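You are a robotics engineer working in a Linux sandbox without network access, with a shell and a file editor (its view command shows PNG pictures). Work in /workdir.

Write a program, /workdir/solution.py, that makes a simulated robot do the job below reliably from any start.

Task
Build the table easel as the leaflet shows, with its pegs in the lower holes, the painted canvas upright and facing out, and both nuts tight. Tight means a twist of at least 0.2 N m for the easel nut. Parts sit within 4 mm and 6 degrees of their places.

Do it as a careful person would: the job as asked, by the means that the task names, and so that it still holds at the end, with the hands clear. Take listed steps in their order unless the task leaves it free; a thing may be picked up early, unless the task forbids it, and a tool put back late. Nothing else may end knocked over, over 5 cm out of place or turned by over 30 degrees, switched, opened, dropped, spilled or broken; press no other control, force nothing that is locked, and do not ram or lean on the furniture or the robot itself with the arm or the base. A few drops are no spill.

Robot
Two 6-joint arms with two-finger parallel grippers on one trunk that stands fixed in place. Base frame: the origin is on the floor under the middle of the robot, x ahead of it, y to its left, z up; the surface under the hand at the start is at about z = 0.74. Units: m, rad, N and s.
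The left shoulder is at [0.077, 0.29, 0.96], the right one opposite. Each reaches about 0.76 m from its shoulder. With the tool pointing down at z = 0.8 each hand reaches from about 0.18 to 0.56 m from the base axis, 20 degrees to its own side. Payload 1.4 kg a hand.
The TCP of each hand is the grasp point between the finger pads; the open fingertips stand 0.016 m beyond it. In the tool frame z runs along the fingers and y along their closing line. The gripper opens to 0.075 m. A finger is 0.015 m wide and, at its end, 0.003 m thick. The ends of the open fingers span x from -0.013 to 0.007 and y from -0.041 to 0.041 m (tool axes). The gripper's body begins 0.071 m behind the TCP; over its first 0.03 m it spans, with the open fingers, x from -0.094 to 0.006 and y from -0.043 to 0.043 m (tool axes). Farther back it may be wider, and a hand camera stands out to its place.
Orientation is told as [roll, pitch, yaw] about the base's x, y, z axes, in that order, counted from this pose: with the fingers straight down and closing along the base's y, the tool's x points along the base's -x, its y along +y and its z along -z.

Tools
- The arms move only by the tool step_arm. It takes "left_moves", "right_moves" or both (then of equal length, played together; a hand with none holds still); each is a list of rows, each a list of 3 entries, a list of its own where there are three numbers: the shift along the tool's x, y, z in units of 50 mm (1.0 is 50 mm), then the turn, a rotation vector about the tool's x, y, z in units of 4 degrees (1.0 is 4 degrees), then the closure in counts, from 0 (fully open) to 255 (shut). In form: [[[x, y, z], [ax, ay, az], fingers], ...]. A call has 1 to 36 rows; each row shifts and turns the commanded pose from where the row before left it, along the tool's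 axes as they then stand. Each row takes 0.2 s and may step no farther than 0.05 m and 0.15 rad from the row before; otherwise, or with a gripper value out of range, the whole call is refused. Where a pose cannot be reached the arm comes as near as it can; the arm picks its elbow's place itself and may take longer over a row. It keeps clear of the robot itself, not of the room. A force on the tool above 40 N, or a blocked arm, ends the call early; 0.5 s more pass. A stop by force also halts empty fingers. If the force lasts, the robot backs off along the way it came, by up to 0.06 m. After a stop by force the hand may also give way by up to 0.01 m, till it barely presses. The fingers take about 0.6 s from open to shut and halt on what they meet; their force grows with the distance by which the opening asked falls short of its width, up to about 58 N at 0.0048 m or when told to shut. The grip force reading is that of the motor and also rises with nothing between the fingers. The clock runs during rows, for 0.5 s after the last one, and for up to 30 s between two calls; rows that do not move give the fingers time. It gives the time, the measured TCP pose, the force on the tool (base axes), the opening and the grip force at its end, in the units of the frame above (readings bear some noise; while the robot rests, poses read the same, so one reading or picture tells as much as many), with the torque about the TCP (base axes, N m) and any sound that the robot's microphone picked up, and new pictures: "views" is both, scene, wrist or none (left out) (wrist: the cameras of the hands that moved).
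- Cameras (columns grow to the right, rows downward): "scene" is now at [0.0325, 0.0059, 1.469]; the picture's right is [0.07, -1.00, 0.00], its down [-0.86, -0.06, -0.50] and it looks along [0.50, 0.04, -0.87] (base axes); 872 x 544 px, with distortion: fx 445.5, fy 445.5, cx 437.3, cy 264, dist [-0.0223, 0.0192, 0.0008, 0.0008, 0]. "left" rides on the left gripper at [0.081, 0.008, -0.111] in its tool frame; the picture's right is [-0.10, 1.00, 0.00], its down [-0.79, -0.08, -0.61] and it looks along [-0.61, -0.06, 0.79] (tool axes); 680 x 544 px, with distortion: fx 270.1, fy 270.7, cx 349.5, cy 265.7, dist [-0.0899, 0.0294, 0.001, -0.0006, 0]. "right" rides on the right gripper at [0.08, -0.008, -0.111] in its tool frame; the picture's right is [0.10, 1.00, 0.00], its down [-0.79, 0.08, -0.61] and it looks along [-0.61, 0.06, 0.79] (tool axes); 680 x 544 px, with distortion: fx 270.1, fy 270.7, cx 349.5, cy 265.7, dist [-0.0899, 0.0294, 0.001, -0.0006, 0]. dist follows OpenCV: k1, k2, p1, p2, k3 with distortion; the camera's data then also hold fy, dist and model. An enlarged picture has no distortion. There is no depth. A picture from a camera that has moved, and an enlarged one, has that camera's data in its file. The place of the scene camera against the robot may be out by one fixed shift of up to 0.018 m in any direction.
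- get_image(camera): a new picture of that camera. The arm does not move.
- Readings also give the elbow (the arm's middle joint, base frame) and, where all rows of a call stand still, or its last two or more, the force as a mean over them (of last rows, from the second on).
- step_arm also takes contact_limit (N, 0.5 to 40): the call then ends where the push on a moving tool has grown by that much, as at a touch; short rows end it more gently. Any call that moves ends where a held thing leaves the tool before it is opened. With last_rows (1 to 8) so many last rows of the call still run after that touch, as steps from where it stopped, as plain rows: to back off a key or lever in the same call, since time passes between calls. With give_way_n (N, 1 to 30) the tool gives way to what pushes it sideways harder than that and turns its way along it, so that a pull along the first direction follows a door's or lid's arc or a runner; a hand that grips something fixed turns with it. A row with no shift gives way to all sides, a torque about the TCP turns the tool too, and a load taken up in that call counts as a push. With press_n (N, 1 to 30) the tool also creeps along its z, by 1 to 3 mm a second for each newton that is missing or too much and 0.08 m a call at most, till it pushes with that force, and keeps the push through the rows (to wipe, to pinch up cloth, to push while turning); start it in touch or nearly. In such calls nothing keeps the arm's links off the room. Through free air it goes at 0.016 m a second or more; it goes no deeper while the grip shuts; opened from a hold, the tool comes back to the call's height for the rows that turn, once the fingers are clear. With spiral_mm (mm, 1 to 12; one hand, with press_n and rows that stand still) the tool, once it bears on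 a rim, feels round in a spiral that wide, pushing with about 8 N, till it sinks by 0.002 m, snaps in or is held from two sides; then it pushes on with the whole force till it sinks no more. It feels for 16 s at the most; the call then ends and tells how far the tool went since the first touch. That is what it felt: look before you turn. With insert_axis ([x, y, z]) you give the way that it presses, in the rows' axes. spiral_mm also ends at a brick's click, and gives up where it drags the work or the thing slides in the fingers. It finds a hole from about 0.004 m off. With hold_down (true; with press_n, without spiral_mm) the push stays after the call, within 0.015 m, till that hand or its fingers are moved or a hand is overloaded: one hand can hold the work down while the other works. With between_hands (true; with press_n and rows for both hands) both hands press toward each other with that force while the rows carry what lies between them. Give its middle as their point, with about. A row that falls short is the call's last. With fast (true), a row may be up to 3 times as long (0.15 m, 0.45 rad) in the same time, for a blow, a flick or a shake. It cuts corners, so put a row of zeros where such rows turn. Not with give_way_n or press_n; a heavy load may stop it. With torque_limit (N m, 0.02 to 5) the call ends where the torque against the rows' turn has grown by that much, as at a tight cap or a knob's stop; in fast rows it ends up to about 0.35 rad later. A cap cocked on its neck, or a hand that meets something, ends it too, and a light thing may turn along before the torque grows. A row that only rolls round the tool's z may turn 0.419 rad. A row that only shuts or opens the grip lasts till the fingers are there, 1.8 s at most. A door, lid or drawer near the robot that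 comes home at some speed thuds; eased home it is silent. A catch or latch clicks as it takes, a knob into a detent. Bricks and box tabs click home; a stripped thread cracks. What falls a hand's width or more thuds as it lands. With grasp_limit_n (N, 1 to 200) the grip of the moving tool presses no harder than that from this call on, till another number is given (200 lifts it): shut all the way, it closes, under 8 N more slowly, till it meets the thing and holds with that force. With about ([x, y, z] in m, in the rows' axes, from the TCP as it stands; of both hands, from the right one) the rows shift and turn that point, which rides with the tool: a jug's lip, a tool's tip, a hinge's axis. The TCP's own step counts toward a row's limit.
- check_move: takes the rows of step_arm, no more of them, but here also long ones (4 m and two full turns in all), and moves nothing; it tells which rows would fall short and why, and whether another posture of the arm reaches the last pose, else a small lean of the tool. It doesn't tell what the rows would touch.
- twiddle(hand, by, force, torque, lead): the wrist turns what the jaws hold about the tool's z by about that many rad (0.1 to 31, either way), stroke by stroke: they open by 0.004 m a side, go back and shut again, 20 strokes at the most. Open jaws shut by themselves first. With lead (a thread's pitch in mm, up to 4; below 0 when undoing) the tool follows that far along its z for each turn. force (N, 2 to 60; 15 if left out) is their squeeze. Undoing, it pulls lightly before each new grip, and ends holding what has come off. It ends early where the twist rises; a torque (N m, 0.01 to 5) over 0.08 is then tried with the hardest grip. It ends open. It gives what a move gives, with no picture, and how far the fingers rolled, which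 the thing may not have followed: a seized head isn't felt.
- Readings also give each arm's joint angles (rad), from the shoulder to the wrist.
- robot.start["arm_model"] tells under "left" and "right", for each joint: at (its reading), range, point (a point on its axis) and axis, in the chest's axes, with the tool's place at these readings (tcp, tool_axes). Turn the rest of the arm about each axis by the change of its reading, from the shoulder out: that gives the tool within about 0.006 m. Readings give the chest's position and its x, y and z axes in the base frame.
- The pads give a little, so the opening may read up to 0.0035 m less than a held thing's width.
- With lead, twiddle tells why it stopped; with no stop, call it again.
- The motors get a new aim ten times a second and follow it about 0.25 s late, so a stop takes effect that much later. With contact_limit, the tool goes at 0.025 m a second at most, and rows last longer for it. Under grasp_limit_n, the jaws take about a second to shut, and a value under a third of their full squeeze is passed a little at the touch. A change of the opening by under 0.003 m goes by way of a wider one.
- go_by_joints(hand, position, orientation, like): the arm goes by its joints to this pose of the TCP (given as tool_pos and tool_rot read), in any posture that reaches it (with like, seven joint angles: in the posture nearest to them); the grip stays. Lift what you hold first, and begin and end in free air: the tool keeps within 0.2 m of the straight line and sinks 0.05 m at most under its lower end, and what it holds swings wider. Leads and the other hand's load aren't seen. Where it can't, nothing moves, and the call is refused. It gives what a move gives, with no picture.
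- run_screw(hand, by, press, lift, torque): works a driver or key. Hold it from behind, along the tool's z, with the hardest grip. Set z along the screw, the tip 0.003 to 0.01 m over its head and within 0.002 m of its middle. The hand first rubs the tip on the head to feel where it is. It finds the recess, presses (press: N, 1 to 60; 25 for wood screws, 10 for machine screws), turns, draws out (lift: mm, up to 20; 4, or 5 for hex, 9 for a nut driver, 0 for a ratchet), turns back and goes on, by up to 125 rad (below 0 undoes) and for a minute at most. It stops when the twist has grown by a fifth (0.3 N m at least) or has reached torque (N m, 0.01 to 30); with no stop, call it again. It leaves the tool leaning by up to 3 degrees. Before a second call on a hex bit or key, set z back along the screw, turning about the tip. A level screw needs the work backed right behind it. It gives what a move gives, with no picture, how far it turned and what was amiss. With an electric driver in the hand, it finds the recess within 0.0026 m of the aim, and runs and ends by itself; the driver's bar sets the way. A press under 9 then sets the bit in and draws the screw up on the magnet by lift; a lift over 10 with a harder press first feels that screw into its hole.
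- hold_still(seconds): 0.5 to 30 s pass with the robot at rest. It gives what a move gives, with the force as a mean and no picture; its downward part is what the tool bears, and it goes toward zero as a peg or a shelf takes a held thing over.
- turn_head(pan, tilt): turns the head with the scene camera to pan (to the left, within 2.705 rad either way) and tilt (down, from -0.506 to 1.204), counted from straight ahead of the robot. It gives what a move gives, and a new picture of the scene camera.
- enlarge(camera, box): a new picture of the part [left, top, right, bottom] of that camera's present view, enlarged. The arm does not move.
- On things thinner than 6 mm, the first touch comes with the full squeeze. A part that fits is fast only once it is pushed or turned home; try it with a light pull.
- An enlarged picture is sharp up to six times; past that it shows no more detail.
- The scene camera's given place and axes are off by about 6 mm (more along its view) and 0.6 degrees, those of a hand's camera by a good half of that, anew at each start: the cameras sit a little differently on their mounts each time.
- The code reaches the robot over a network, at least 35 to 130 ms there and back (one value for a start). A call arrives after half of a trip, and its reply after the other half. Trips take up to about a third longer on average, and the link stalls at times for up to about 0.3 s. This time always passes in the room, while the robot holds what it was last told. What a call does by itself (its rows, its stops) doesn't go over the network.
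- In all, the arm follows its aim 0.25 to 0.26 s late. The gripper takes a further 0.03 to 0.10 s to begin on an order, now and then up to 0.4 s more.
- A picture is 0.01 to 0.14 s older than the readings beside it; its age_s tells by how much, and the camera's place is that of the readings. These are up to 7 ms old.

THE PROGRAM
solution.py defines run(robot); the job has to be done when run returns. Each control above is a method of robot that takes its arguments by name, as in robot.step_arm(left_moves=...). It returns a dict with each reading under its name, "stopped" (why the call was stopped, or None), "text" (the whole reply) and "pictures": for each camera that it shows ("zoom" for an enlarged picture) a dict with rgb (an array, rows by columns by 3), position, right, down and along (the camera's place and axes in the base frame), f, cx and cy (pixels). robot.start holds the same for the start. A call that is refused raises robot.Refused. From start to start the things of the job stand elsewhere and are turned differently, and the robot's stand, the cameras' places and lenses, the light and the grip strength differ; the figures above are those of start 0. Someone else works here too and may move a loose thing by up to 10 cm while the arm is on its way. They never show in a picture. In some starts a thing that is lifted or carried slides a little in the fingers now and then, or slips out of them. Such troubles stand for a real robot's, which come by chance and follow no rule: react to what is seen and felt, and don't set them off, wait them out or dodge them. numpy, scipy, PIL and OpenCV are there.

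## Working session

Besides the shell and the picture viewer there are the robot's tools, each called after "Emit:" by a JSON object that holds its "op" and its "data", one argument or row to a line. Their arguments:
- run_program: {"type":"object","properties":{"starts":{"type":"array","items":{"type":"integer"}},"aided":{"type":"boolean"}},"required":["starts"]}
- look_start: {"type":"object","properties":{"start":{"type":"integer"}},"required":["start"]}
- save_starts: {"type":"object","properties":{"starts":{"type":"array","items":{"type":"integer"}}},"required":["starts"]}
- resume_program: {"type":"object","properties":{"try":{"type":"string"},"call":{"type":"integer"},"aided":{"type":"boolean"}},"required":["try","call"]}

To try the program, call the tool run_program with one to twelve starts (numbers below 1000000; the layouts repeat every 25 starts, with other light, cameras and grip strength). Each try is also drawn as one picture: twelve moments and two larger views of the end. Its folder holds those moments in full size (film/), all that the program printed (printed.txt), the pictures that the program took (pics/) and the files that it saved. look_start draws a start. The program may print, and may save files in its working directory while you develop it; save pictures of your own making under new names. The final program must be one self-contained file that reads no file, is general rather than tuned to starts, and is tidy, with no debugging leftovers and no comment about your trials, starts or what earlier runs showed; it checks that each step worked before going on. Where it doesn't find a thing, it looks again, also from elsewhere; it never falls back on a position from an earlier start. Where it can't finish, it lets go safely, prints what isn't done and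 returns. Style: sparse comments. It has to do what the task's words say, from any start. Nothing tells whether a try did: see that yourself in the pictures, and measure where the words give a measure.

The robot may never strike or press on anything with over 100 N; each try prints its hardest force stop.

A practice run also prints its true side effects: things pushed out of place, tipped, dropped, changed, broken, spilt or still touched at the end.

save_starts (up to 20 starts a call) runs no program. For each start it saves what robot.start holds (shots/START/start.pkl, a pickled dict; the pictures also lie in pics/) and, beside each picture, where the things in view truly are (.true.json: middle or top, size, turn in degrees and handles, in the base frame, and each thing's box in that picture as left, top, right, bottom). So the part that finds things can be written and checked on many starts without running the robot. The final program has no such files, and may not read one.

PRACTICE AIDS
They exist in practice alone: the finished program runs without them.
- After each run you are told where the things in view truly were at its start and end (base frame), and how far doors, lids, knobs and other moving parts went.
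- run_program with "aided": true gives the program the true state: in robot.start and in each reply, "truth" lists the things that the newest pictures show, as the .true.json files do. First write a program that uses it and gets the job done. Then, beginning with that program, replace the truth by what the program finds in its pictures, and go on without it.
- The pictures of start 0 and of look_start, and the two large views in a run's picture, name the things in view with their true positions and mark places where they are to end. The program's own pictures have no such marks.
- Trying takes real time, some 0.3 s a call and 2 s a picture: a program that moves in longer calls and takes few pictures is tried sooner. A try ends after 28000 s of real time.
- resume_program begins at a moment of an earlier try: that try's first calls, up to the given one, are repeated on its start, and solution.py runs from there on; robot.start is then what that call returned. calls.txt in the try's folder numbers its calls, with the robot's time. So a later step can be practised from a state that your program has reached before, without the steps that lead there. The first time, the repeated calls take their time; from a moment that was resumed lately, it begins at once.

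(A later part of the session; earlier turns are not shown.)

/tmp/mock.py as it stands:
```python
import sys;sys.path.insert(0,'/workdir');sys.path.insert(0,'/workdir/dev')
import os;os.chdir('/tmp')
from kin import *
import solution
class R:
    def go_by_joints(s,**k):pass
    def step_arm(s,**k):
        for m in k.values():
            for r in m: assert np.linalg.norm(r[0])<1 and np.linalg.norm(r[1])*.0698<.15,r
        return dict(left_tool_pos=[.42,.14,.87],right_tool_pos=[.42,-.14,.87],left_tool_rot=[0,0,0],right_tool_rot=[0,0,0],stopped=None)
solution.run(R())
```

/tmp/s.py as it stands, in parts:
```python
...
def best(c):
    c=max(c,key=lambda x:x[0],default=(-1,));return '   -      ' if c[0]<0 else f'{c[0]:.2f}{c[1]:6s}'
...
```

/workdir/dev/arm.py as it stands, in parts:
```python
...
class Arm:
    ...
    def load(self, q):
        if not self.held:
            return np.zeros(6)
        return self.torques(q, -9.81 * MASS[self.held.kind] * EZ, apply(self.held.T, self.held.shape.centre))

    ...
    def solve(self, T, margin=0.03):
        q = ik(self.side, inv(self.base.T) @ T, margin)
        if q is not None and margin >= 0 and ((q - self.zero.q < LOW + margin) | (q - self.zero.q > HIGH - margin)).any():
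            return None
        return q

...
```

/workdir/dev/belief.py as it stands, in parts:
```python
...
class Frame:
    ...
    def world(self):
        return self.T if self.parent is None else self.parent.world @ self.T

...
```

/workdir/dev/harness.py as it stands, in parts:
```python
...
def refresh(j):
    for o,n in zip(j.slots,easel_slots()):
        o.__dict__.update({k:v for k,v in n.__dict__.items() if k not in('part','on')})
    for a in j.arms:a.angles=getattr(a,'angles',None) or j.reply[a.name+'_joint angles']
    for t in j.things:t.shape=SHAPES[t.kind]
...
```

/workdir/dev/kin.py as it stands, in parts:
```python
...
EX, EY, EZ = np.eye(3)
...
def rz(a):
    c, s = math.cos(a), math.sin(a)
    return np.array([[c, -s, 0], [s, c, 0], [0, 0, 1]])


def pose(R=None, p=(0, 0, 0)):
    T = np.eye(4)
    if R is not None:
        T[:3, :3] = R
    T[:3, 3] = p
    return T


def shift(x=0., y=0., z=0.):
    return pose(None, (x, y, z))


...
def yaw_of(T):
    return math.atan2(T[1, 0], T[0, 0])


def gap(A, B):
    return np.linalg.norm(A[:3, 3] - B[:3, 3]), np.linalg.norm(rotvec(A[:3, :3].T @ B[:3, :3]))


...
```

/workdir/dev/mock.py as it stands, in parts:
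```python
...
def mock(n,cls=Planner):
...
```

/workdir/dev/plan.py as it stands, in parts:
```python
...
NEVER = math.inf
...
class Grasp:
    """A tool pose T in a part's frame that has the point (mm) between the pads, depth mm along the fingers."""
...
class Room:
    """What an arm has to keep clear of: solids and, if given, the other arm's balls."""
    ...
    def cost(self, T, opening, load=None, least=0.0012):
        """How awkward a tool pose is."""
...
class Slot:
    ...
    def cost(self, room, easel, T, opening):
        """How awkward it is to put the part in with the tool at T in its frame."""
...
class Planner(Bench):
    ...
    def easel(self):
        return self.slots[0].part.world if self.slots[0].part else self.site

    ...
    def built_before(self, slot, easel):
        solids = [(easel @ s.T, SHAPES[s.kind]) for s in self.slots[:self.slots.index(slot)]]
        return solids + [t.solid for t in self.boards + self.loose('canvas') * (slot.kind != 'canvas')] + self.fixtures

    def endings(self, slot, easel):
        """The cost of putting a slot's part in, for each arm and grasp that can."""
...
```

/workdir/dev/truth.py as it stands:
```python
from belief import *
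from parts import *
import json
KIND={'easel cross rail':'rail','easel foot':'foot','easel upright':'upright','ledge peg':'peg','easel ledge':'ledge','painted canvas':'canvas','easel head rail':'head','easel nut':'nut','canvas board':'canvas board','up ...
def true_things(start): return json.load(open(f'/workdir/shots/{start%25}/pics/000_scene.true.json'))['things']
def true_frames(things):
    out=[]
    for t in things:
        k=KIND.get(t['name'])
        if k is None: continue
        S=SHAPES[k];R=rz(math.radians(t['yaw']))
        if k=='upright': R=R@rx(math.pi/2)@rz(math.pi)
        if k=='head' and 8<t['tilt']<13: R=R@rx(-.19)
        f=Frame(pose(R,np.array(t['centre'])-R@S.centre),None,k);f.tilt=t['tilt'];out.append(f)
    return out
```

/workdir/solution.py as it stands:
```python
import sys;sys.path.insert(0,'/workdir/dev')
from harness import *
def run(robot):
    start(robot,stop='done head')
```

```bash
cd /workdir/dev; cat geom.py belief.py harness.py mock.py; cat /tmp/q2.py
```

```text
from kin import *
from scipy.spatial import ConvexHull


def hull_planes(points):
    eq = ConvexHull(points).equations
    return eq[np.unique(np.round(eq * [1, 1, 1, 100], 4), axis=0, return_index=True)[1]]


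def corners(b):
    return np.array([[x, y, z] for x in b[:2] for y in b[2:4] for z in b[4:]], float)


def across(axis):
    u = unit(np.cross(axis, EX if abs(axis[0]) < 0.9 else EY))
    return u, np.cross(axis, u)


def prism(a, b, r, n=12):
    u, v = across(unit(b - a))
    t = np.arange(n) * 2 * np.pi / n
    rim = r * (np.outer(np.cos(t), u) + np.outer(np.sin(t), v))
    return np.vstack([a + rim, b + rim])


def merged_cells(full):
    full = full.copy()
    for start in np.argwhere(full):
        if not full[tuple(start)]:
            continue
        end = start + 1
        for a in range(3):
            while end[a] < full.shape[a]:
                more = end + np.eye(3, dtype=int)[a]
                if not full[tuple(map(slice, start, more))].all():
                    break
                end = more
        full[tuple(map(slice, start, end))] = False
        yield start, end


class Shape:
    """A solid given in mm: boxes less cut boxes, rods, round holes' rims and further hulls."""

    def __init__(self, add=(), cut=(), rods=(), rims=(), hulls=(), lines=(), parts=(), halo=0.):
        self.halo = halo / 1000
        self.hulls = [np.array(h, float) / 1000 for h in hulls]
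        self.rods = [(np.array(a, float) / 1000, np.array(b, float) / 1000, r / 1000) for a, b, r, *_ in rods]
        self.lines = edges = [np.array(e, float) for e in lines]
        for T, part in parts:
            self.hulls += [apply(T, h) for h in part.hulls]
            edges += [apply(T, e / 1000) * 1000 for e in part.lines]
        if len(add):
            boxes = np.array(list(add) + list(cut), float).reshape(-1, 3, 2)
            grid = [np.unique(boxes[:, a]) for a in range(3)]
            mid = np.stack(np.meshgrid(*[(g[1:] + g[:-1]) / 2 for g in grid], indexing='ij'), -1)[..., None, :]
            inside = ((mid > boxes[..., 0]) & (mid < boxes[..., 1])).all(-1)
            full = inside[..., :len(add)].any(-1) & ~inside[..., len(add):].any(-1)
            for lo, hi in merged_cells(full):
                self.hulls.append(corners([grid[a][i[a]] for a in range(3) for i in (lo, hi)]) / 1000)
            for a in range(3):
                b, c = [k for k in range(3) if k != a]
                F = np.pad(np.moveaxis(full, a, 0), ((0, 0), (1, 1), (1, 1))).astype(int)
                crease = (F[:, 1:, 1:] + F[:, :-1, :-1] - F[:, 1:, :-1] - F[:, :-1, 1:]) != 0
                for i, j, k in np.argwhere(crease):
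                    if i and crease[i - 1, j, k]:
                        continue
                    n = i
                    while n < len(crease) and crease[n, j, k]:
                        n += 1
                    e = np.zeros((2, 3))
                    e[:, a], e[:, b], e[:, c] = grid[a][[i, n]], grid[b][j], grid[c][k]
                    edges.append(e)
        rims = list(rims) + [(rod[end], np.subtract(rod[1], rod[0]), rod[2]) for rod in rods for end in rod[3:]]
        P, D, self.label = [np.zeros((0, 3))], [np.zeros((0, 3))], []
        for a, b in edges:
            n = int(np.linalg.norm(b - a) + 0.37)
            t = (np.arange(n) + 1.2) / (n + 1.4)
            P.append(a + np.outer(t, b - a))
            D.append(np.tile(unit(b - a), (n, 1)))
        for centre, axis, r in rims:
            u, v = across(unit(axis))
            t = np.arange(0, 2 * np.pi, 2 * np.pi / (36 if r < 8 else 72))
            P.append(centre + r * (np.outer(np.cos(t), u) + np.outer(np.sin(t), v)))
            D.append(np.outer(-np.sin(t), u) + np.outer(np.cos(t), v))
        self.label = np.repeat(np.arange(len(P)), [len(p) for p in P])
        self.P, self.D = np.vstack(P) / 1000, np.vstack(D)
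        self.hulls += [prism(a, b, r) for a, b, r in self.rods]
        planes = [hull_planes(h) for h in self.hulls]
        most = max(map(len, planes))
        self.planes = np.array([np.vstack([p, np.repeat(p[:1], most - len(p), 0)]) for p in planes])
        self.points = np.vstack(self.hulls)
        self.low, self.high = self.points.min(0), self.points.max(0)
        self.centre = (self.low + self.high) / 2
        self.radius = np.linalg.norm(self.points - self.centre, axis=1).max()

    def edges(self, eye):
        """Points, directions and edge numbers of the creases and of the outlines seen from eye."""
        P, D, L = [self.P], [self.D], [self.label]
        for k, (a, b, r) in enumerate(self.rods):
            axis = unit(b - a)
            out = eye - a - axis * ((eye - a) @ axis)
            far = np.linalg.norm(out)
            c = min(1., r / max(far, 1e-9))
            t = np.linspace(0.07, 0.93, 16)
            for s in (-1, 1):
                n = (c * out + s * math.sqrt(1 - c * c) * np.cross(axis, out)) / max(far, 1e-9)
                P.append(a + r * n + np.outer(t, b - a))
                D.append(np.tile(axis, (len(t), 1)))
                L.append(np.full(len(t), 1000 + 4 * k + s))
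        return np.vstack(P), np.vstack(D), np.concatenate(L)

    def hides(self, P, eye, grow=0.):
        """Which of the points lie behind this solid as seen from eye."""
        ray = eye - P
        far = np.linalg.norm(ray, axis=1)
        ray = ray / far[:, None]
        off = self.centre - P
        t = np.clip((off * ray).sum(1), 0, far)
        near = np.flatnonzero(np.linalg.norm(off - ray * t[:, None], axis=1) < self.radius + 2 * grow)
        hidden = np.zeros(len(P), bool)
        if len(near):
            N = self.planes[..., :3].reshape(-1, 3).T
            shape = (len(near),) + self.planes.shape[:2]
            height = (P[near] @ N).reshape(shape) + self.planes[..., 3] - grow
            rate = (ray[near] @ N).reshape(shape)
            t = -height / np.where(np.abs(rate) < 1e-9, 1e-9, rate)
            enter = np.maximum(np.where(rate < 0, t, -1).max(2), 0)
            leave = np.minimum(np.where(rate >= 0, t, 9).min(2), far[near, None])
            hidden[near] = (leave - enter > 4e-4).any(1)
        return hidden

    def distance(self, P):
        """A lower bound on each point's distance from the solid, below 0 inside."""
        height = (P @ self.planes[..., :3].reshape(-1, 3).T).reshape((len(P),) + self.planes.shape[:2])
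        return (height + self.planes[..., 3]).max(2).min(1)


def spread(mm, deg):
    """Covariance of a pose from its standard deviations along and about its own axes."""
    return np.diag(np.r_[np.broadcast_to(mm, 3) / 1000, np.radians(np.broadcast_to(deg, 3))] ** 2)


def nudge(d):
    return pose(rot(d[3:]), d[:3])


def offset(A, B):
    D = inv(A) @ B
    return np.r_[D[:3, 3], rotvec(D[:3, :3])]


def adjoint(T):
    R, p = T[:3, :3], T[:3, 3]
    return np.block([[R, np.cross(p, R.T).T], [np.zeros((3, 3)), R]])


def mm(x=0., y=0., z=0.):
    return shift(x / 1000, y / 1000, z / 1000)
from parts import *


class Frame:
    """An uncertain pose within a parent frame; a part, if it has a kind."""

    def __init__(self, T, parent=None, kind=None):
        self.T, self.parent, self.kind = T.copy(), parent, kind
        self.shape = SHAPES.get(kind)

    @property
    def world(self):
        return self.T if self.parent is None else self.parent.world @ self.T

    @property
    def middle(self):
        return apply(self.world, self.shape.centre)

    @property
    def solid(self):
        return self.world, self.shape

    def lineage(self):
        return [self] + ([] if self.parent is None else self.parent.lineage())

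    def twists(self):
        return adjoint(self.world)

    def bump(self, d):
        self.T = self.T @ nudge(d)


class Belief:
    """One Kalman filter over the errors of all frames: cameras, arms and parts."""

    def __init__(self):
        self.slots, self.P = {}, np.zeros((0, 0))

    def add(self, frame, cov):
        n = len(self.P)
        self.slots[frame] = slice(n, n + 6)
        self.P = np.pad(self.P, (0, 6))
        self.P[n:, n:] = cov
        return frame

    def rates(self, frame, base):
        """How each error moves frame against base, along and about frame's own axes."""
        A = np.zeros((6, len(self.P)))
        for sign, end in ((1, frame), (-1, base)):
            for f in end.lineage() if end else ():
                A[:, self.slots[f]] += sign * f.twists()
        return adjoint(inv(frame.world)) @ A

    def doubt(self, frame, base):
        A = self.rates(frame, base)
        return A @ self.P @ A.T

    def loosen(self, frame, cov, at=None):
        """Adds doubt, given in the frame's own axes or in those of the pose at."""
        M = np.eye(6) if at is None else adjoint(inv(frame.world) @ at)
        s = self.slots[frame]
        self.P[s, s] += M @ cov @ M.T

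    def fade(self, frame, keep, cov):
        """Forgets the share 1 - keep of each of a frame's errors, in favour of cov."""
        s = self.slots[frame]
        self.P[s] *= keep[:, None]
        self.P[:, s] *= keep
        self.P[s, s] += cov * np.sqrt(np.outer(1 - keep ** 2, 1 - keep ** 2))

    def put(self, frame, parent, T, cov):
        frame.parent, frame.T = parent, T.copy()
        self.fade(frame, np.zeros(6), cov)

    def turn(self, frame, T):
        """Gives a symmetric part other axes."""
        s, M = self.slots[frame], adjoint(inv(T))
        self.P[s] = M @ self.P[s]
        self.P[:, s] = self.P[:, s] @ M.T
        frame.T = frame.T @ T

    def attach(self, frame, parent):
        F = np.eye(len(self.P))
        F[self.slots[frame]] = self.rates(frame, parent)
        self.P = F @ self.P @ F.T
        frame.T, frame.parent = frame.world if parent is None else inv(parent.world) @ frame.world, parent

    def measure(self, frame, base, T, seen, floor):
        """Takes in that frame is best thought at T within base, after a look worth the information seen."""
        done = np.zeros(len(self.P))
        for _ in range(3):
            A = self.rates(frame, base)
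            S = A @ self.P @ A.T + floor
            miss = offset(frame.world, T if base is None else base.world @ T) + A @ done
            step = self.P @ A.T @ np.linalg.solve(S, miss) - done
            for f, s in self.slots.items():
                f.bump(step[s])
            done += step
        B = A @ self.P
        self.P = self.P - B.T @ np.linalg.solve(np.eye(6) + seen @ S, seen) @ B
        self.P = (self.P + self.P.T) / 2

    def insist(self, frame, base, T, cov):
        """Takes in that frame lies at T within base, give or take cov."""
        W, S = frame.world, self.doubt(frame, base) + spread(0.01, 0.01)
        W = W @ nudge(S @ np.linalg.solve(S + cov, offset(W, T if base is None else base.world @ T)))
        self.measure(frame, base, W if base is None else inv(base.world) @ W, np.linalg.inv(cov), spread(0.01, 0.01))
import pickle,glob,os,time,traceback,json
from job import *
import util
np.set_printoptions(precision=4,suppress=True,linewidth=190)
def fmt(w):
    if isinstance(w,np.ndarray) and w.shape==(6,): return '[%.1f %.1f %.1f|%.1f %.1f %.1f]'%(*(w[:3]*1e3),*np.degrees(w[3:]))
    if isinstance(w,(float,np.floating)): return '%.4g'%w
    return str(w)
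class Dev(Job):
    def __init__(s,robot):
        s.n=0;s.t=0;s.pic=0;s.last=None;s.tr=[];super().__init__(robot)
    def note(s,*w,f='log.txt'):
        open(f,'a').write('%d %.0fs '%(s.n,s.t)+' '.join(map(fmt,w))+'\n')
        if f=='log.txt':s.note(*w,f='all.txt')
    def call(s,control,**k):
        r=super().call(control,**k);s.n+=1;s.t=r.get('time_s',s.t)
        if r.get('stopped'):s.note('STOPPED',control,r['stopped'])
        if 'left_tool_pos' in r:
            s.reply={k:v for k,v in r.items() if k!='pictures'}
            extra=[l for l in r['text'].split('\n') if any(w in l.lower() for w in('sound','click','thud','crack','heard'))]
            if extra:s.note('SOUND',extra)
            open('replies.txt','a').write(f'--- {s.n} {control}\n'+r['text']+'\n')
        return r
    def trace(s,view,group,fit):
        if s.last is not view:s.pic+=1;s.tr=[];s.last=view
        s.tr.append(fit.trace);r=group[0]
        if fit.count:s.note('  pic',s.pic,'+'.join(t.kind for t in group[:2])+('..' if len(group)>2 else ''),'OK' if fit.good else 'BAD','n%d q%.2f c%.1f'%(fit.count,fit.quality,fit.cost),offset(fit.prior,fit.W),f='all.txt')
        os.makedirs('ov',exist_ok=True);im=util.overlay(view,s.tr)
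        cv2.imwrite('ov/%03d.jpg'%s.pic,im[:,:,::-1],[1,85])
    def __getstate__(s):
        return {k:v for k,v in s.__dict__.items() if k not in('robot','last','tr')}|dict(last=None,tr=[])
    def mark(s,name):
        s.note('MARK',name);c=s.__class__;s.__class__=Dev;pickle.dump(s,open('ck_%d.pkl'%s.n,'wb'));s.__class__=c
        open('/workdir/runs/marks.txt','a').write(json.dumps([os.getcwd(),s.n,s.t,name,s.arms[0].read.tolist(),s.arms[1].read.tolist()])+'\n')
        if name==s.stop:raise KeyboardInterrupt
def refresh(j):
    for o,n in zip(j.slots,easel_slots()):
        o.__dict__.update({k:v for k,v in n.__dict__.items() if k not in('part','on')})
    for a in j.arms:a.angles=getattr(a,'angles',None) or j.reply[a.name+'_joint angles']
    for t in j.things:t.shape=SHAPES[t.kind]
def start(robot,cls=Dev,stop=None):
    if robot.start.get('time_s',1)==0: j=cls(robot)
    else:
        d,n=open('/workdir/dev/resume.txt').read().split()
        j=pickle.load(open(f'/workdir/runs/{d}/ck_{n}.pkl','rb'));j.__class__=cls;j.robot=robot;refresh(j);j.note('RESUMED',d,n)
    j.stop=stop;t0=time.time()
    try:j.build()
    except KeyboardInterrupt:pass
    except Exception:
        j.note(traceback.format_exc());print(traceback.format_exc()[-200:]);j.stop=None;j.mark('failed')
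    print('end',j.n,'%.0f s sim, %.0f s real'%(j.t,time.time()-t0))
    return j
from plan import *
from truth import *
import pickle
np.set_printoptions(precision=3,suppress=True,linewidth=170)
class R0:
    def __init__(s,n):s.start=pickle.load(open(f'/workdir/shots/{n}/start.pkl','rb'))
def mock(n,cls=Planner):
    if n>5:
        b=pickle.load(open(f'/tmp/bench{n}.pkl','rb'));b.__class__=cls;b.slots,b.site=easel_slots(),None;return b
    b=cls(R0(n))
    for a in b.arms:
        a.base.T=np.eye(4);a.read=ik(a.side,pose(rz(1.22*a.side)@DOWN,(.13,.56*a.side,.98)));a.refresh()
    F=true_frames(true_things(n))
    for k in('upright board','canvas board'):b.boards.append(b.add(k,[f for f in F if f.kind==k][0].T,spread(1,1)))
    for f in F:
        if 'board' not in f.kind:
            T=f.T.copy()
            if f.kind=='peg':T=pose(T[:3,:3],f.middle-T[:3,:3]@f.shape.centre)
            b.add(f.kind,T,spread(1,1))
    b.edge=b.boards[1].T[0,3]-.15-EDGE.get(n,.05)
    b.table=Chart.__new__(Chart);b.table.level=TABLE;X=b.table.place(np.indices(Chart.SIZE).transpose(1,2,0))
    b.clear=(X[...,0]>b.edge)&(X[...,1]<b.boards[0].T[1,3]+.14)&(X[...,1]>b.boards[1].T[1,3]-.33)
    return b
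EDGE={}
import __main__
class R:pass
__main__.R=R
import sys;sys.path.insert(0,'/workdir/dev')
from harness import *
j=pickle.load(open('/workdir/runs/027_start5/ck_377.pkl','rb'));refresh(j)
def d(g):return 'p%s x%s z%s'%(np.round(apply(g.T,(-.003,0,.016))*1e3),np.round(g.T[:3,0],2),np.round(g.T[:3,2],2))
for slot in j.slots[7:10]:
    t=time.time();e=j.endings(slot,j.easel);print(slot.kind,len(e),time.time()-t)
    for (a,g),c in sorted(e.items(),key=lambda k:k[1])[:14]:print('  ',a.name,d(g),'%.2f'%c)
    p=j.loose(slot.kind)[0];h=j.holds(slot.kind,p.world,j.pairs(slot.kind),[p]);print(' src',len(h),len(j.holds(slot.kind,p.world,e,[p])))
    for (a,g),c in sorted(h.items(),key=lambda k:k[1]+k[0][1].cost)[:5]:print('  ',a.name,d(g),'%.2f'%c)
```

View /workdir/start0/pics/000_scene.png

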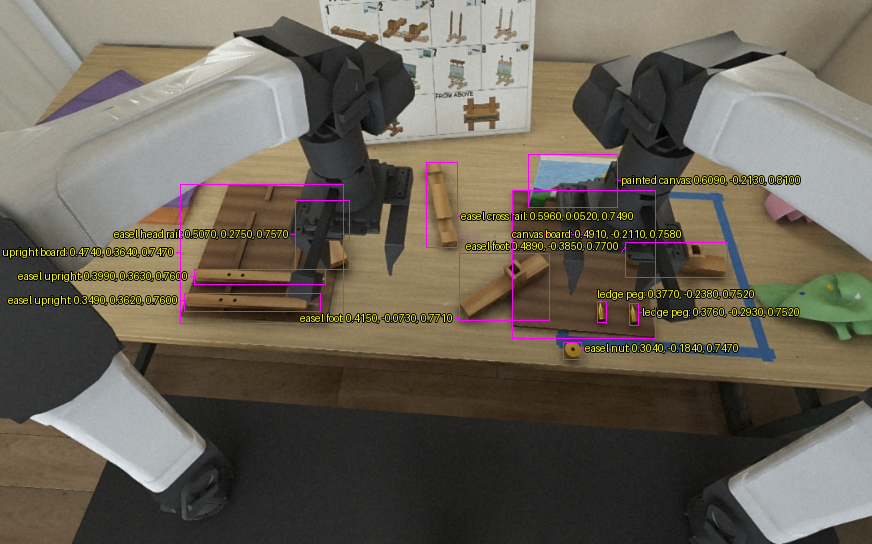

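```bash
cd /workdir/dev; cat kin.py; cat > /tmp/q3.py <<'E'
import sys;sys.path.insert(0,'/workdir/dev')
from harness import *
j=pickle.load(open('/workdir/runs/027_start5/ck_377.pkl','rb'));refresh(j)
slot=j.slots[7]
print(j.easel)
for dx,psi in ((0,0),(0.04,0),(0.08,0)):
  E=shift(dx)@j.easel@pose(rz(math.radians(psi)))
  print('dx',dx)
  for arm in j.arms:
    room=Room(arm,j.built_before(slot,E));W=E@slot.T
    for x in (-89,-75,-60,-45):
      for c in (1,-1):
        line=''
        for a in (20,30,40,50,60,70,80):
            g=Grasp((x,-9.4,2.5+7*abs(math.sin(math.radians(a)))),c*EY,-EZ,a*c*(1),46)
            if g.T[0,2]<0:g=Grasp((x,-9.4,2.5+7*abs(math.sin(math.radians(a)))),c*EY,-EZ,-a*c,46)
            s=''
            for sh in [slot.shifts[0],slot.shifts[2],slot.shifts[4],SAME]:
                q=arm.solve(W@sh@g.T,0.035)
                if q is None:s+='r';continue
                gp=room.gap(q,g.open-0.012);g0=Room(arm,[]).gap(q,g.open-0.012)
                s+='p' if g0<0.0012 else 'c' if gp<0.0012 else '.'
            line+=' %d:%s'%(a,s)
        print(arm.name,x,'cam','up' if g.T[2,0]>0 else 'dn',line)
E
export OMP_NUM_THREADS=1 OPENBLAS_NUM_THREADS=1; python /tmp/q3.py
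```

```text
import math
import numpy as np
import cv2

DOWN = np.diag([-1., 1., -1.])
EX, EY, EZ = np.eye(3)


def rot(v):
    return cv2.Rodrigues(np.asarray(v, float).reshape(3))[0]


def rotvec(R):
    w = np.array([R[2, 1] - R[1, 2], R[0, 2] - R[2, 0], R[1, 0] - R[0, 1]]) / 2
    s, c = math.sqrt(w @ w), (R[0, 0] + R[1, 1] + R[2, 2] - 1) / 2
    if c < -0.99:
        return cv2.Rodrigues(np.ascontiguousarray(R))[0].ravel()
    return w * (math.atan2(s, c) / s if s > 1e-9 else 1.)


def rx(a):
    c, s = math.cos(a), math.sin(a)
    return np.array([[1, 0, 0], [0, c, -s], [0, s, c]])


def ry(a):
    c, s = math.cos(a), math.sin(a)
    return np.array([[c, 0, s], [0, 1, 0], [-s, 0, c]])


def rz(a):
    c, s = math.cos(a), math.sin(a)
    return np.array([[c, -s, 0], [s, c, 0], [0, 0, 1]])


def pose(R=None, p=(0, 0, 0)):
    T = np.eye(4)
    if R is not None:
        T[:3, :3] = R
    T[:3, 3] = p
    return T


def shift(x=0., y=0., z=0.):
    return pose(None, (x, y, z))


def inv(T):
    return pose(T[:3, :3].T, -T[:3, :3].T @ T[:3, 3])


def apply(T, P):
    return np.asarray(P, float) @ T[:3, :3].T + T[:3, 3]


def unit(v):
    v = np.asarray(v, float)
    return v / np.linalg.norm(v)


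def wrap(a):
    return (a + np.pi) % (2 * np.pi) - np.pi


def yaw_of(T):
    return math.atan2(T[1, 0], T[0, 0])


def gap(A, B):
    return np.linalg.norm(A[:3, 3] - B[:3, 3]), np.linalg.norm(rotvec(A[:3, :3].T @ B[:3, :3]))


def blend(A, B, t):
    return pose(A[:3, :3] @ rot(t * rotvec(A[:3, :3].T @ B[:3, :3])), A[:3, 3] + t * (B[:3, 3] - A[:3, 3]))


SIDE = {'left': 1, 'right': -1}
UPPER, FORE, FORE_UP, WRIST, HAND, CRANK = 0.264, 0.245, 0.06, 0.074, 0.1663, 0.044
LOW = np.array([-2.55, -1.535, -1.535, -3.106, -1.535, -2.059])
HIGH = np.array([2.55, 2.059, 1.483, -0.035, 1.535, 2.059])


def chain(side, q):
    """Tool pose, a point on each joint's axis, and the axes."""
    R1 = rz(q[0])
    p1 = np.array([0.06, 0.3 * side, 0.92])
    p2 = p1 + R1 @ (0.02, 0, 0.04)
    R2 = R1 @ ry(q[1])
    p3 = p2 + R2[:, 2] * UPPER
    R3 = R2 @ ry(q[2])
    p4 = p3 + R3 @ (FORE, 0, FORE_UP)
    R4 = R3 @ ry(q[3])
    p5 = p4 - R4[:, 2] * WRIST
    R6 = R4 @ rx(q[4]) @ rz(q[5])
    T = pose(R6 @ DOWN, p5 - R6 @ (CRANK, 0, HAND))
    return T, np.array([p1, p2, p3, p4, p5, p5]), np.array([EZ, R1[:, 1], R1[:, 1], R1[:, 1], R4[:, 0], R6[:, 2]])


def fk(side, q):
    return chain(side, q)[0]


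def jacobian(side, q):
    T, P, A = chain(side, q)
    return np.vstack([np.cross(A, T[:3, 3] - P).T, A.T])


def ik(side, T, margin=0.):
    """Elbow-up joint angles for a tool pose, or None."""
    R = T[:3, :3] @ DOWN
    w = T[:3, 3] + R @ (CRANK, 0, HAND) - (0.06, 0.3 * side, 0.96)
    q1 = math.atan2(w[1], w[0])
    M = rz(-q1) @ R
    q5 = -math.asin(max(-1., min(1., M[1, 2])))
    pitch = math.atan2(M[0, 2], M[2, 2])
    q6 = math.atan2(M[1, 0], M[1, 1])
    r = math.hypot(w[0], w[1]) - 0.02 + WRIST * math.sin(pitch)
    z = w[2] + WRIST * math.cos(pitch)
    fore = math.hypot(FORE, FORE_UP)
    c = (r * r + z * z - UPPER ** 2 - fore ** 2) / (2 * UPPER * fore)
    if abs(c) > 1 or (margin > 0 and c > math.cos(min(0.45, 6 * margin))):
        return None
    bend = math.acos(c)
    q2 = math.atan2(r, z) - math.atan2(fore * math.sin(bend), UPPER + fore * c)
    q3 = bend - math.atan2(FORE, FORE_UP)
    q = np.array([q1, q2, q3, pitch - q2 - q3, q5, q6])
    if margin >= 0 and ((q < LOW + margin).any() or (q > HIGH - margin).any()):
        return None
    return q


def read_pose(reply, name):
    a = reply[name + '_tool_rot']
    return pose(rz(a[2]) @ ry(a[1]) @ rx(a[0]) @ DOWN, reply[name + '_tool_pos'])


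def read_joints(reply, name):
    j, s = reply[name + '_joint angles'], SIDE[name]
    return np.array([-s * j[0], j[1], j[3] - np.pi / 2, j[4] - np.pi / 2, s * (j[5] - np.pi / 2), s * j[6]])


def euler_of(T):
    R = T[:3, :3] @ DOWN
    return [math.atan2(R[2, 1], R[2, 2]), -math.asin(max(-1., min(1., R[2, 0]))), math.atan2(R[1, 0], R[0, 0])]


def row_between(A, B, fingers):
    D = inv(A) @ B
    return [(D[:3, 3] / 0.05).tolist(), (rotvec(D[:3, :3]) / math.radians(4)).tolist(), int(fingers)]
[[ 0.9816 -0.1908 -0.0011  0.3972]
 [ 0.1908  0.9816  0.0016  0.0665]
 [ 0.0008 -0.0018  1.      0.74  ]
 [ 0.      0.      0.      1.    ]]
dx 0
left -89 cam dn  20:..cc 30:...c 40:...c 50:...p 60:...p 70:ccpp 80:ccpp
left -89 cam up  20:...c 30:...p 40:...p 50:cccp 60:ccpp 70:ccpp 80:ccpp
left -75 cam dn  20:..cc 30:..cc 40:...c 50:...p 60:...p 70:..pp 80:ccpp
left -75 cam up  20:...c 30:...c 40:...p 50:c.cp 60:cccp 70:ccpp 80:ccpp
left -60 cam dn  20:..cc 30:..cc 40:..cc 50:...p 60:...p 70:..pp 80:..pp
left -60 cam up  20:...c 30:...c 40:...c 50:.... 60:..cp 70:cccp 80:ccpp
left -45 cam dn  20:..cc 30:..cc 40:..cc 50:..cc 60:...c 70:.... 80:....
left -45 cam up  20:..cc 30:...c 40:...c 50:...c 60:...p 70:...p 80:rrrp
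right -89 cam dn  20:r.cc 30:...c 40:...p 50:...p 60:cccp 70:ccpp 80:ccpp
right -89 cam up  20:rrrr 30:rrrr 40:rrrr 50:rrrr 60:rrrr 70:rrrr 80:rrrr
right -75 cam dn  20:r.cc 30:..cc 40:...c 50:...p 60:...p 70:ccpp 80:ccpc
right -75 cam up  20:rrrr 30:rrrr 40:rrrr 50:rrrr 60:rrrr 70:rrrr 80:rrrr
right -60 cam dn  20:r.cc 30:..cc 40:..cc 50:...p 60:...p 70:c... 80:ccc.
right -60 cam up  20:rrrr 30:rrrr 40:rrrr 50:rrrr 60:rrrr 70:rrrr 80:rrrr
right -45 cam dn  20:r.cc 30:..cc 40:..cc 50:..cc 60:...c 70:.... 80:c...
right -45 cam up  20:rrrr 30:rrrr 40:rrrr 50:rrrr 60:rrrr 70:rrrr 80:rrrr
dx 0.04
left -89 cam dn  20:..cc 30:...c 40:...c 50:...p 60:...p 70:.... 80:....
left -89 cam up  20:...c 30:...c 40:.... 50:.... 60:...p 70:...p 80:..pp
left -75 cam dn  20:..cc 30:..cc 40:...c 50:.... 60:.... 70:.... 80:....
left -75 cam up  20:...c 30:...c 40:.... 50:.... 60:...p 70:...p 80:rrrr
left -60 cam dn  20:..cc 30:..cc 40:..cc 50:...c 60:.... 70:.... 80:....
left -60 cam up  20:rrrc 30:...c 40:...c 50:.... 60:.... 70:rr.p 80:rrrr
left -45 cam dn  20:..cc 30:..cc 40:..cc 50:..cc 60:...c 70:.... 80:....
left -45 cam up  20:rrrr 30:rr.c 40:...c 50:...c 60:r... 70:rrrr 80:rrrr
right -89 cam dn  20:r.cc 30:...c 40:...c 50:.... 60:.... 70:.... 80:....
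right -89 cam up  20:rrrr 30:rrrr 40:rrrr 50:rrrr 60:rrrr 70:rrrr 80:rrrr
right -75 cam dn  20:r.cc 30:..cc 40:...c 50:.... 60:.... 70:.... 80:....
right -75 cam up  20:rrrr 30:rrrr 40:rrrr 50:rrrr 60:rrrr 70:rrrr 80:rrrr
right -60 cam dn  20:r.cc 30:..cc 40:..cc 50:...c 60:.... 70:.... 80:....
right -60 cam up  20:rrrr 30:rrrr 40:rrrr 50:rrrr 60:rrrr 70:rrrr 80:rrrr
right -45 cam dn  20:r.cc 30:..cc 40:..cc 50:..cc 60:...c 70:.... 80:....
right -45 cam up  20:rrrr 30:rrrr 40:rrrr 50:rrrr 60:rrrr 70:rrrr 80:rrrr
dx 0.08
left -89 cam dn  20:..cc 30:...c 40:...c 50:.... 60:.... 70:.... 80:....
left -89 cam up  20:rrrr 30:r..c 40:.... 50:.... 60:.... 70:rrrr 80:rrrr
left -75 cam dn  20:..cc 30:..cc 40:...c 50:.... 60:.... 70:.... 80:....
left -75 cam up  20:rrrr 30:rrrc 40:r... 50:r... 60:rrr. 70:rrrr 80:rrrr
left -60 cam dn  20:..cc 30:..cc 40:..cc 50:...c 60:.... 70:.... 80:....
left -60 cam up  20:rrrr 30:rrrr 40:rrrr 50:rrrr 60:rrrr 70:rrrr 80:rrrr
left -45 cam dn  20:..cc 30:..cc 40:..cc 50:..cc 60:...c 70:.... 80:....
left -45 cam up  20:rrrr 30:rrrr 40:rrrr 50:rrrr 60:rrrr 70:rrrr 80:rrrr
right -89 cam dn  20:r.cc 30:...c 40:...c 50:.... 60:.... 70:.... 80:....
right -89 cam up  20:rrrr 30:rrrr 40:rrrr 50:rrrr 60:rrrr 70:rrrr 80:rrrr
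right -75 cam dn  20:r.cc 30:..cc 40:...c 50:.... 60:.... 70:.... 80:....
right -75 cam up  20:rrrr 30:rrrr 40:rrrr 50:rrrr 60:rrrr 70:rrrr 80:rrrr
right -60 cam dn  20:r.cc 30:..cc 40:..cc 50:...c 60:.... 70:.... 80:....
right -60 cam up  20:rrrr 30:rrrr 40:rrrr 50:rrrr 60:rrrr 70:rrrr 80:rrrr
right -45 cam dn  20:rrcc 30:r.cc 40:..cc 50:..cc 60:...c 70:.... 80:....
right -45 cam up  20:rrrr 30:rrrr 40:rrrr 50:rrrr 60:rrrr 70:rrrr 80:rrrr
```

```bash
cd /workdir/dev; cat > /tmp/site.py <<'E'
import sys;sys.path.insert(0,'/workdir/dev')
from mock import *
import time
b=mock(5);b.things=[];b.boards=[]
def arcs(slot,E):
    out=[]
    for arm in b.arms:
        room=Room(arm,b.built_before(slot,E));best=(0,0)
        for tilt in (0,12,24,36,-12,-24,-36):
            g=Grasp((0,0,5.5+7*abs(math.sin(math.radians(tilt)))),EY,-EZ,tilt,26)
            ok=[room.cost(E@slot.T@pose(rz(a))@g.T,0.036)<NEVER for a in np.radians(np.arange(0,360,12))]
            run=m=0
            for o in ok+ok:run=(run+1)*o;m=max(m,run)
            if m>best[0]+1:best=(m,tilt)
        out.append('%d@%d'%(max(0,best[0]-1)*12,best[1]))
    return '/'.join(out)
for psi in eval(sys.argv[1]):
  for x0 in (0.41,0.44,0.47):
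    for y0 in (0.0,0.07,0.14):
        E=pose(rz(math.radians(psi)),(x0,y0,TABLE));s=''
        for k in (5,6,7,8,9):
            e=b.endings(b.slots[k],E);s+=' %s %2d/%2d'%(b.slots[k].kind[:3],sum(a.side>0 for a,g in e),sum(a.side<0 for a,g in e))
        print(psi,x0,y0,s,'nut',arcs(b.slots[10],E),arcs(b.slots[11],E),flush=True)
E
export OMP_NUM_THREADS=1 OPENBLAS_NUM_THREADS=1; (python /tmp/site.py "(0,12)" > /tmp/a.txt &  python /tmp/site.py "(25,-12)" > /tmp/b.txt; wait); cat /tmp/a.txt /tmp/b.txt
```

```text
0 0.41 0.0  peg  0/13 peg  2/16 led  1/ 1 can 10/ 9 hea 28/23 nut 120@-36/84@-36 192@-12/120@-36
0 0.41 0.07  peg  2/11 peg  6/14 led  1/ 1 can 13/ 3 hea 30/15 nut 132@-24/12@-36 240@0/96@-36
0 0.41 0.14  peg  8/ 9 peg  9/13 led  1/ 0 can 15/ 1 hea 33/ 3 nut 144@-24/0@0 228@0/60@-36
0 0.44 0.0  peg  0/13 peg  2/16 led  5/ 5 can  8/ 8 hea 25/22 nut 96@-36/60@-36 156@-12/108@-36
0 0.44 0.07  peg  2/13 peg  7/17 led  5/ 5 can 13/ 3 hea 29/14 nut 132@-36/0@0 204@-12/96@-36
0 0.44 0.14  peg  8/ 9 peg  9/16 led  5/ 2 can 14/ 2 hea 30/ 4 nut 120@-24/0@0 240@0/24@-36
0 0.47 0.0  peg  0/13 peg  3/17 led  5/ 5 can  6/ 7 hea 23/18 nut 72@-36/12@-36 132@-24/108@-36
0 0.47 0.07  peg  0/13 peg  7/18 led  5/ 5 can 11/ 4 hea 27/12 nut 108@-36/0@0 168@-12/84@-36
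0 0.47 0.14  peg  6/11 peg  9/18 led  5/ 3 can 13/ 3 hea 29/ 4 nut 120@-36/0@0 192@-12/0@0
12 0.41 0.0  peg  0/13 peg  0/17 led  1/ 1 can 12/10 hea 41/24 nut 108@-24/96@-36 192@-12/120@-24
12 0.41 0.07  peg  2/13 peg  4/17 led  3/ 1 can 17/ 6 hea 40/19 nut 132@-24/12@-36 228@0/108@-36
12 0.41 0.14  peg  4/13 peg  7/16 led  5/ 1 can 18/ 1 hea 37/11 nut 144@-12/0@0 228@0/84@-36
12 0.44 0.0  peg  0/13 peg  1/17 led  8/ 5 can 12/10 hea 35/23 nut 120@-36/60@-36 156@-12/132@-36
12 0.44 0.07  peg  0/13 peg  3/17 led 11/ 5 can 17/ 6 hea 33/17 nut 120@-24/0@0 216@-12/96@-36
12 0.44 0.14  peg  2/13 peg  7/17 led  6/ 5 can 14/ 3 hea 32/10 nut 132@-24/0@0 228@0/48@-36
12 0.47 0.0  peg  0/13 peg  1/17 led 12/ 5 can 10/ 8 hea 29/21 nut 84@-36/12@-36 156@-36/120@-36
12 0.47 0.07  peg  0/13 peg  3/18 led 10/ 5 can 13/ 4 hea 27/16 nut 120@-36/0@0 180@-12/96@-36
12 0.47 0.14  peg  2/13 peg  5/18 led  5/ 5 can 13/ 4 hea 29/ 8 nut 132@-36/0@0 216@-12/24@-36
25 0.41 0.0  peg  0/13 peg  0/17 led  3/ 5 can 11/11 hea 47/26 nut 144@-36/96@-36 192@-12/132@-24
25 0.41 0.07  peg  0/13 peg  2/17 led  9/ 5 can 18/ 8 hea 57/21 nut 144@-12/12@-36 228@0/120@-36
25 0.41 0.14  peg  2/13 peg  5/17 led 13/ 5 can 21/ 4 hea 55/15 nut 180@-12/0@0 228@0/84@-36
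25 0.44 0.0  peg  0/13 peg  0/17 led  9/ 5 can  9/10 hea 44/24 nut 120@-36/60@-36 144@-12/120@-24
25 0.44 0.07  peg  0/13 peg  1/18 led 14/ 5 can 19/ 6 hea 53/19 nut 132@-24/0@0 216@-12/108@-36
25 0.44 0.14  peg  2/13 peg  3/18 led 14/ 5 can 23/ 4 hea 46/13 nut 156@-24/0@0 228@0/72@-36
25 0.47 0.0  peg  0/13 peg  0/18 led 14/ 5 can  9/ 8 hea 36/21 nut 96@-36/24@-36 132@-24/120@-36
25 0.47 0.07  peg  0/13 peg  1/18 led 14/ 5 can 17/ 5 hea 47/17 nut 120@-36/0@0 168@-12/108@-36
25 0.47 0.14  peg  0/13 peg  3/18 led 13/ 5 can 20/ 4 hea 38/11 nut 132@-24/0@0 216@-12/48@-36
-12 0.41 0.0  peg  2/ 9 peg  4/11 led  0/ 0 can 11/ 7 hea 28/26 nut 108@-36/84@-36 180@-12/120@-36
-12 0.41 0.07  peg  8/ 9 peg  8/ 9 led  0/ 0 can 13/ 0 hea 30/ 8 nut 132@-36/24@-36 240@0/96@-36
-12 0.41 0.14  peg 10/ 9 peg 11/ 6 led  0/ 0 can 15/ 0 hea 31/ 0 nut 132@-24/0@0 240@0/36@-36
-12 0.44 0.0  peg  0/ 9 peg  4/14 led  3/ 7 can  9/ 9 hea 26/23 nut 96@-36/60@-36 144@-12/108@-36
-12 0.44 0.07  peg  8/ 9 peg  9/14 led  3/ 2 can 13/ 3 hea 29/10 nut 108@-36/0@0 180@-12/72@-36
-12 0.44 0.14  peg 10/ 9 peg 11/11 led  3/ 0 can 13/ 0 hea 30/ 0 nut 108@-24/0@0 240@0/0@0
-12 0.47 0.0  peg  0/11 peg  7/16 led  5/10 can  8/10 hea 24/18 nut 60@-36/12@-36 132@-24/108@-36
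-12 0.47 0.07  peg  4/ 9 peg  9/17 led  5/ 5 can 11/ 5 hea 27/ 8 nut 96@-36/0@0 156@-12/72@-36
-12 0.47 0.14  peg 10/ 9 peg 11/14 led  5/ 0 can 13/ 0 hea 29/ 0 nut 120@-36/0@0 168@-12/0@0
```

```bash
cd /workdir/dev; export OMP_NUM_THREADS=1 OPENBLAS_NUM_THREADS=1; (python /tmp/site.py "(35,)" > /tmp/a.txt &  python /tmp/site.py "(48,)" > /tmp/b.txt; wait); cat /tmp/a.txt /tmp/b.txt; ls /tmp/bench*.pkl; cat > /tmp/lay.py <<'E'
import sys;sys.path.insert(0,'/workdir/dev')
from mock import *
for n in range(12):
    b=mock(n)
    print(n,'edge %.3f'%b.edge,*['(%.3f %.3f %.0f)'%(*t.world[:2,3],math.degrees(yaw_of(t.world))) for t in b.boards],'gap %.3f..%.3f'%(b.boards[1].world[1,3]+.12,b.boards[0].world[1,3]-.13),[np.round(f[1].low[:2],2) for f in b.fixtures[1:]])
E
python /tmp/lay.py
```

```text
35 0.41 0.0  peg  0/12 peg  0/13 led  0/ 5 can  3/11 hea 18/26 nut 144@-24/96@-36 168@-12/132@-24
35 0.41 0.07  peg  0/13 peg  1/18 led  9/ 5 can 22/ 8 hea 63/21 nut 168@-12/12@-36 228@0/120@-36
35 0.41 0.14  peg  2/13 peg  3/18 led 14/ 5 can 22/ 4 hea 65/17 nut 204@-12/0@0 228@0/96@-36
35 0.44 0.0  peg  0/11 peg  0/14 led  0/ 5 can  0/10 hea 15/25 nut 132@-36/72@-36 144@-24/132@-24
35 0.44 0.07  peg  0/13 peg  1/18 led 14/ 5 can 20/ 6 hea 58/20 nut 144@-24/0@0 216@-12/120@-36
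35 0.44 0.14  peg  0/13 peg  3/18 led 14/ 5 can 23/ 4 hea 60/14 nut 156@-12/0@0 228@0/84@-36
35 0.47 0.0  peg  0/10 peg  0/12 led  0/ 5 can  0/ 8 hea  6/23 nut 108@-36/36@-36 132@-24/120@-24
35 0.47 0.07  peg  0/11 peg  0/17 led 14/ 5 can 16/ 5 hea 50/18 nut 120@-24/0@0 168@-12/108@-36
35 0.47 0.14  peg  0/ 8 peg  1/18 led 14/ 5 can 21/ 4 hea 53/12 nut 132@-24/0@0 216@-12/60@-36
48 0.41 0.0  peg  0/10 peg  0/11 led  0/ 5 can  0/12 hea  0/27 nut 156@-24/96@-36 144@-12/144@-12
48 0.41 0.07  peg  0/10 peg  0/12 led  0/ 5 can 20/ 8 hea 36/23 nut 192@-12/36@-36 228@-12/120@-24
48 0.41 0.14  peg  0/ 8 peg  1/14 led  4/ 5 can 26/ 4 hea 68/17 nut 216@-12/0@0 228@0/108@-36
48 0.44 0.0  peg  0/ 8 peg  0/11 led  0/ 5 can  0/10 hea  0/25 nut 132@-24/72@-36 144@-24/144@-24
48 0.44 0.07  peg  0/ 6 peg  0/12 led  0/ 5 can 10/ 6 hea 20/21 nut 144@-12/0@0 192@-12/132@-36
48 0.44 0.14  peg  0/ 4 peg  1/14 led  6/ 5 can 23/ 4 hea 65/16 nut 180@-12/0@0 228@0/96@-36
48 0.47 0.0  peg  0/ 6 peg  0/11 led  0/ 5 can  0/ 8 hea  0/24 nut 132@-36/48@-36 132@-36/132@-24
48 0.47 0.07  peg  0/ 2 peg  0/12 led  0/ 5 can  0/ 4 hea 10/19 nut 132@-24/0@0 144@-12/120@-36
48 0.47 0.14  peg  0/ 2 peg  0/12 led  9/ 5 can 19/ 4 hea 56/14 nut 144@-24/0@0 216@-12/72@-36
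/tmp/bench0.pkl
/tmp/bench10.pkl
/tmp/bench11.pkl
/tmp/bench3.pkl
/tmp/bench4.pkl
/tmp/bench6.pkl
/tmp/bench7.pkl
/tmp/bench8.pkl
/tmp/bench9.pkl
0 edge 0.291 (0.474 0.364 -89) (0.491 -0.211 -91) gap -0.091..0.234 []
1 edge 0.257 (0.480 0.325 -90) (0.457 -0.245 -89) gap -0.125..0.195 []
2 edge 0.272 (0.483 0.297 -86) (0.472 -0.259 -87) gap -0.139..0.167 []
3 edge 0.280 (0.491 0.373 -89) (0.480 -0.195 -90) gap -0.075..0.243 []
4 edge 0.228 (0.401 0.331 -91) (0.428 -0.251 -95) gap -0.131..0.201 []
5 edge 0.230 (0.453 0.303 -92) (0.430 -0.245 -90) gap -0.125..0.173 []
6 edge 0.320 (0.536 0.203 -93) (0.516 -0.351 -91) gap -0.231..0.073 [array([ 0.8 , -0.35])]
7 edge 0.282 (0.478 0.280 -89) (0.502 -0.284 -90) gap -0.164..0.150 [array([ 0.74, -0.24])]
8 edge 0.270 (0.466 0.276 -87) (0.471 -0.299 -90) gap -0.179..0.146 [array([ 0.76, -0.3 ])]
9 edge 0.326 (0.508 0.220 -94) (0.521 -0.348 -91) gap -0.228..0.090 [array([ 0.79, -0.3 ])]
10 edge 0.374 (0.561 0.295 -88) (0.572 -0.249 -90) gap -0.129..0.165 [array([ 0.84, -0.18])]
11 edge 0.388 (0.581 0.344 -86) (0.586 -0.206 -90) gap -0.086..0.214 [array([ 0.86, -0.14])]
```

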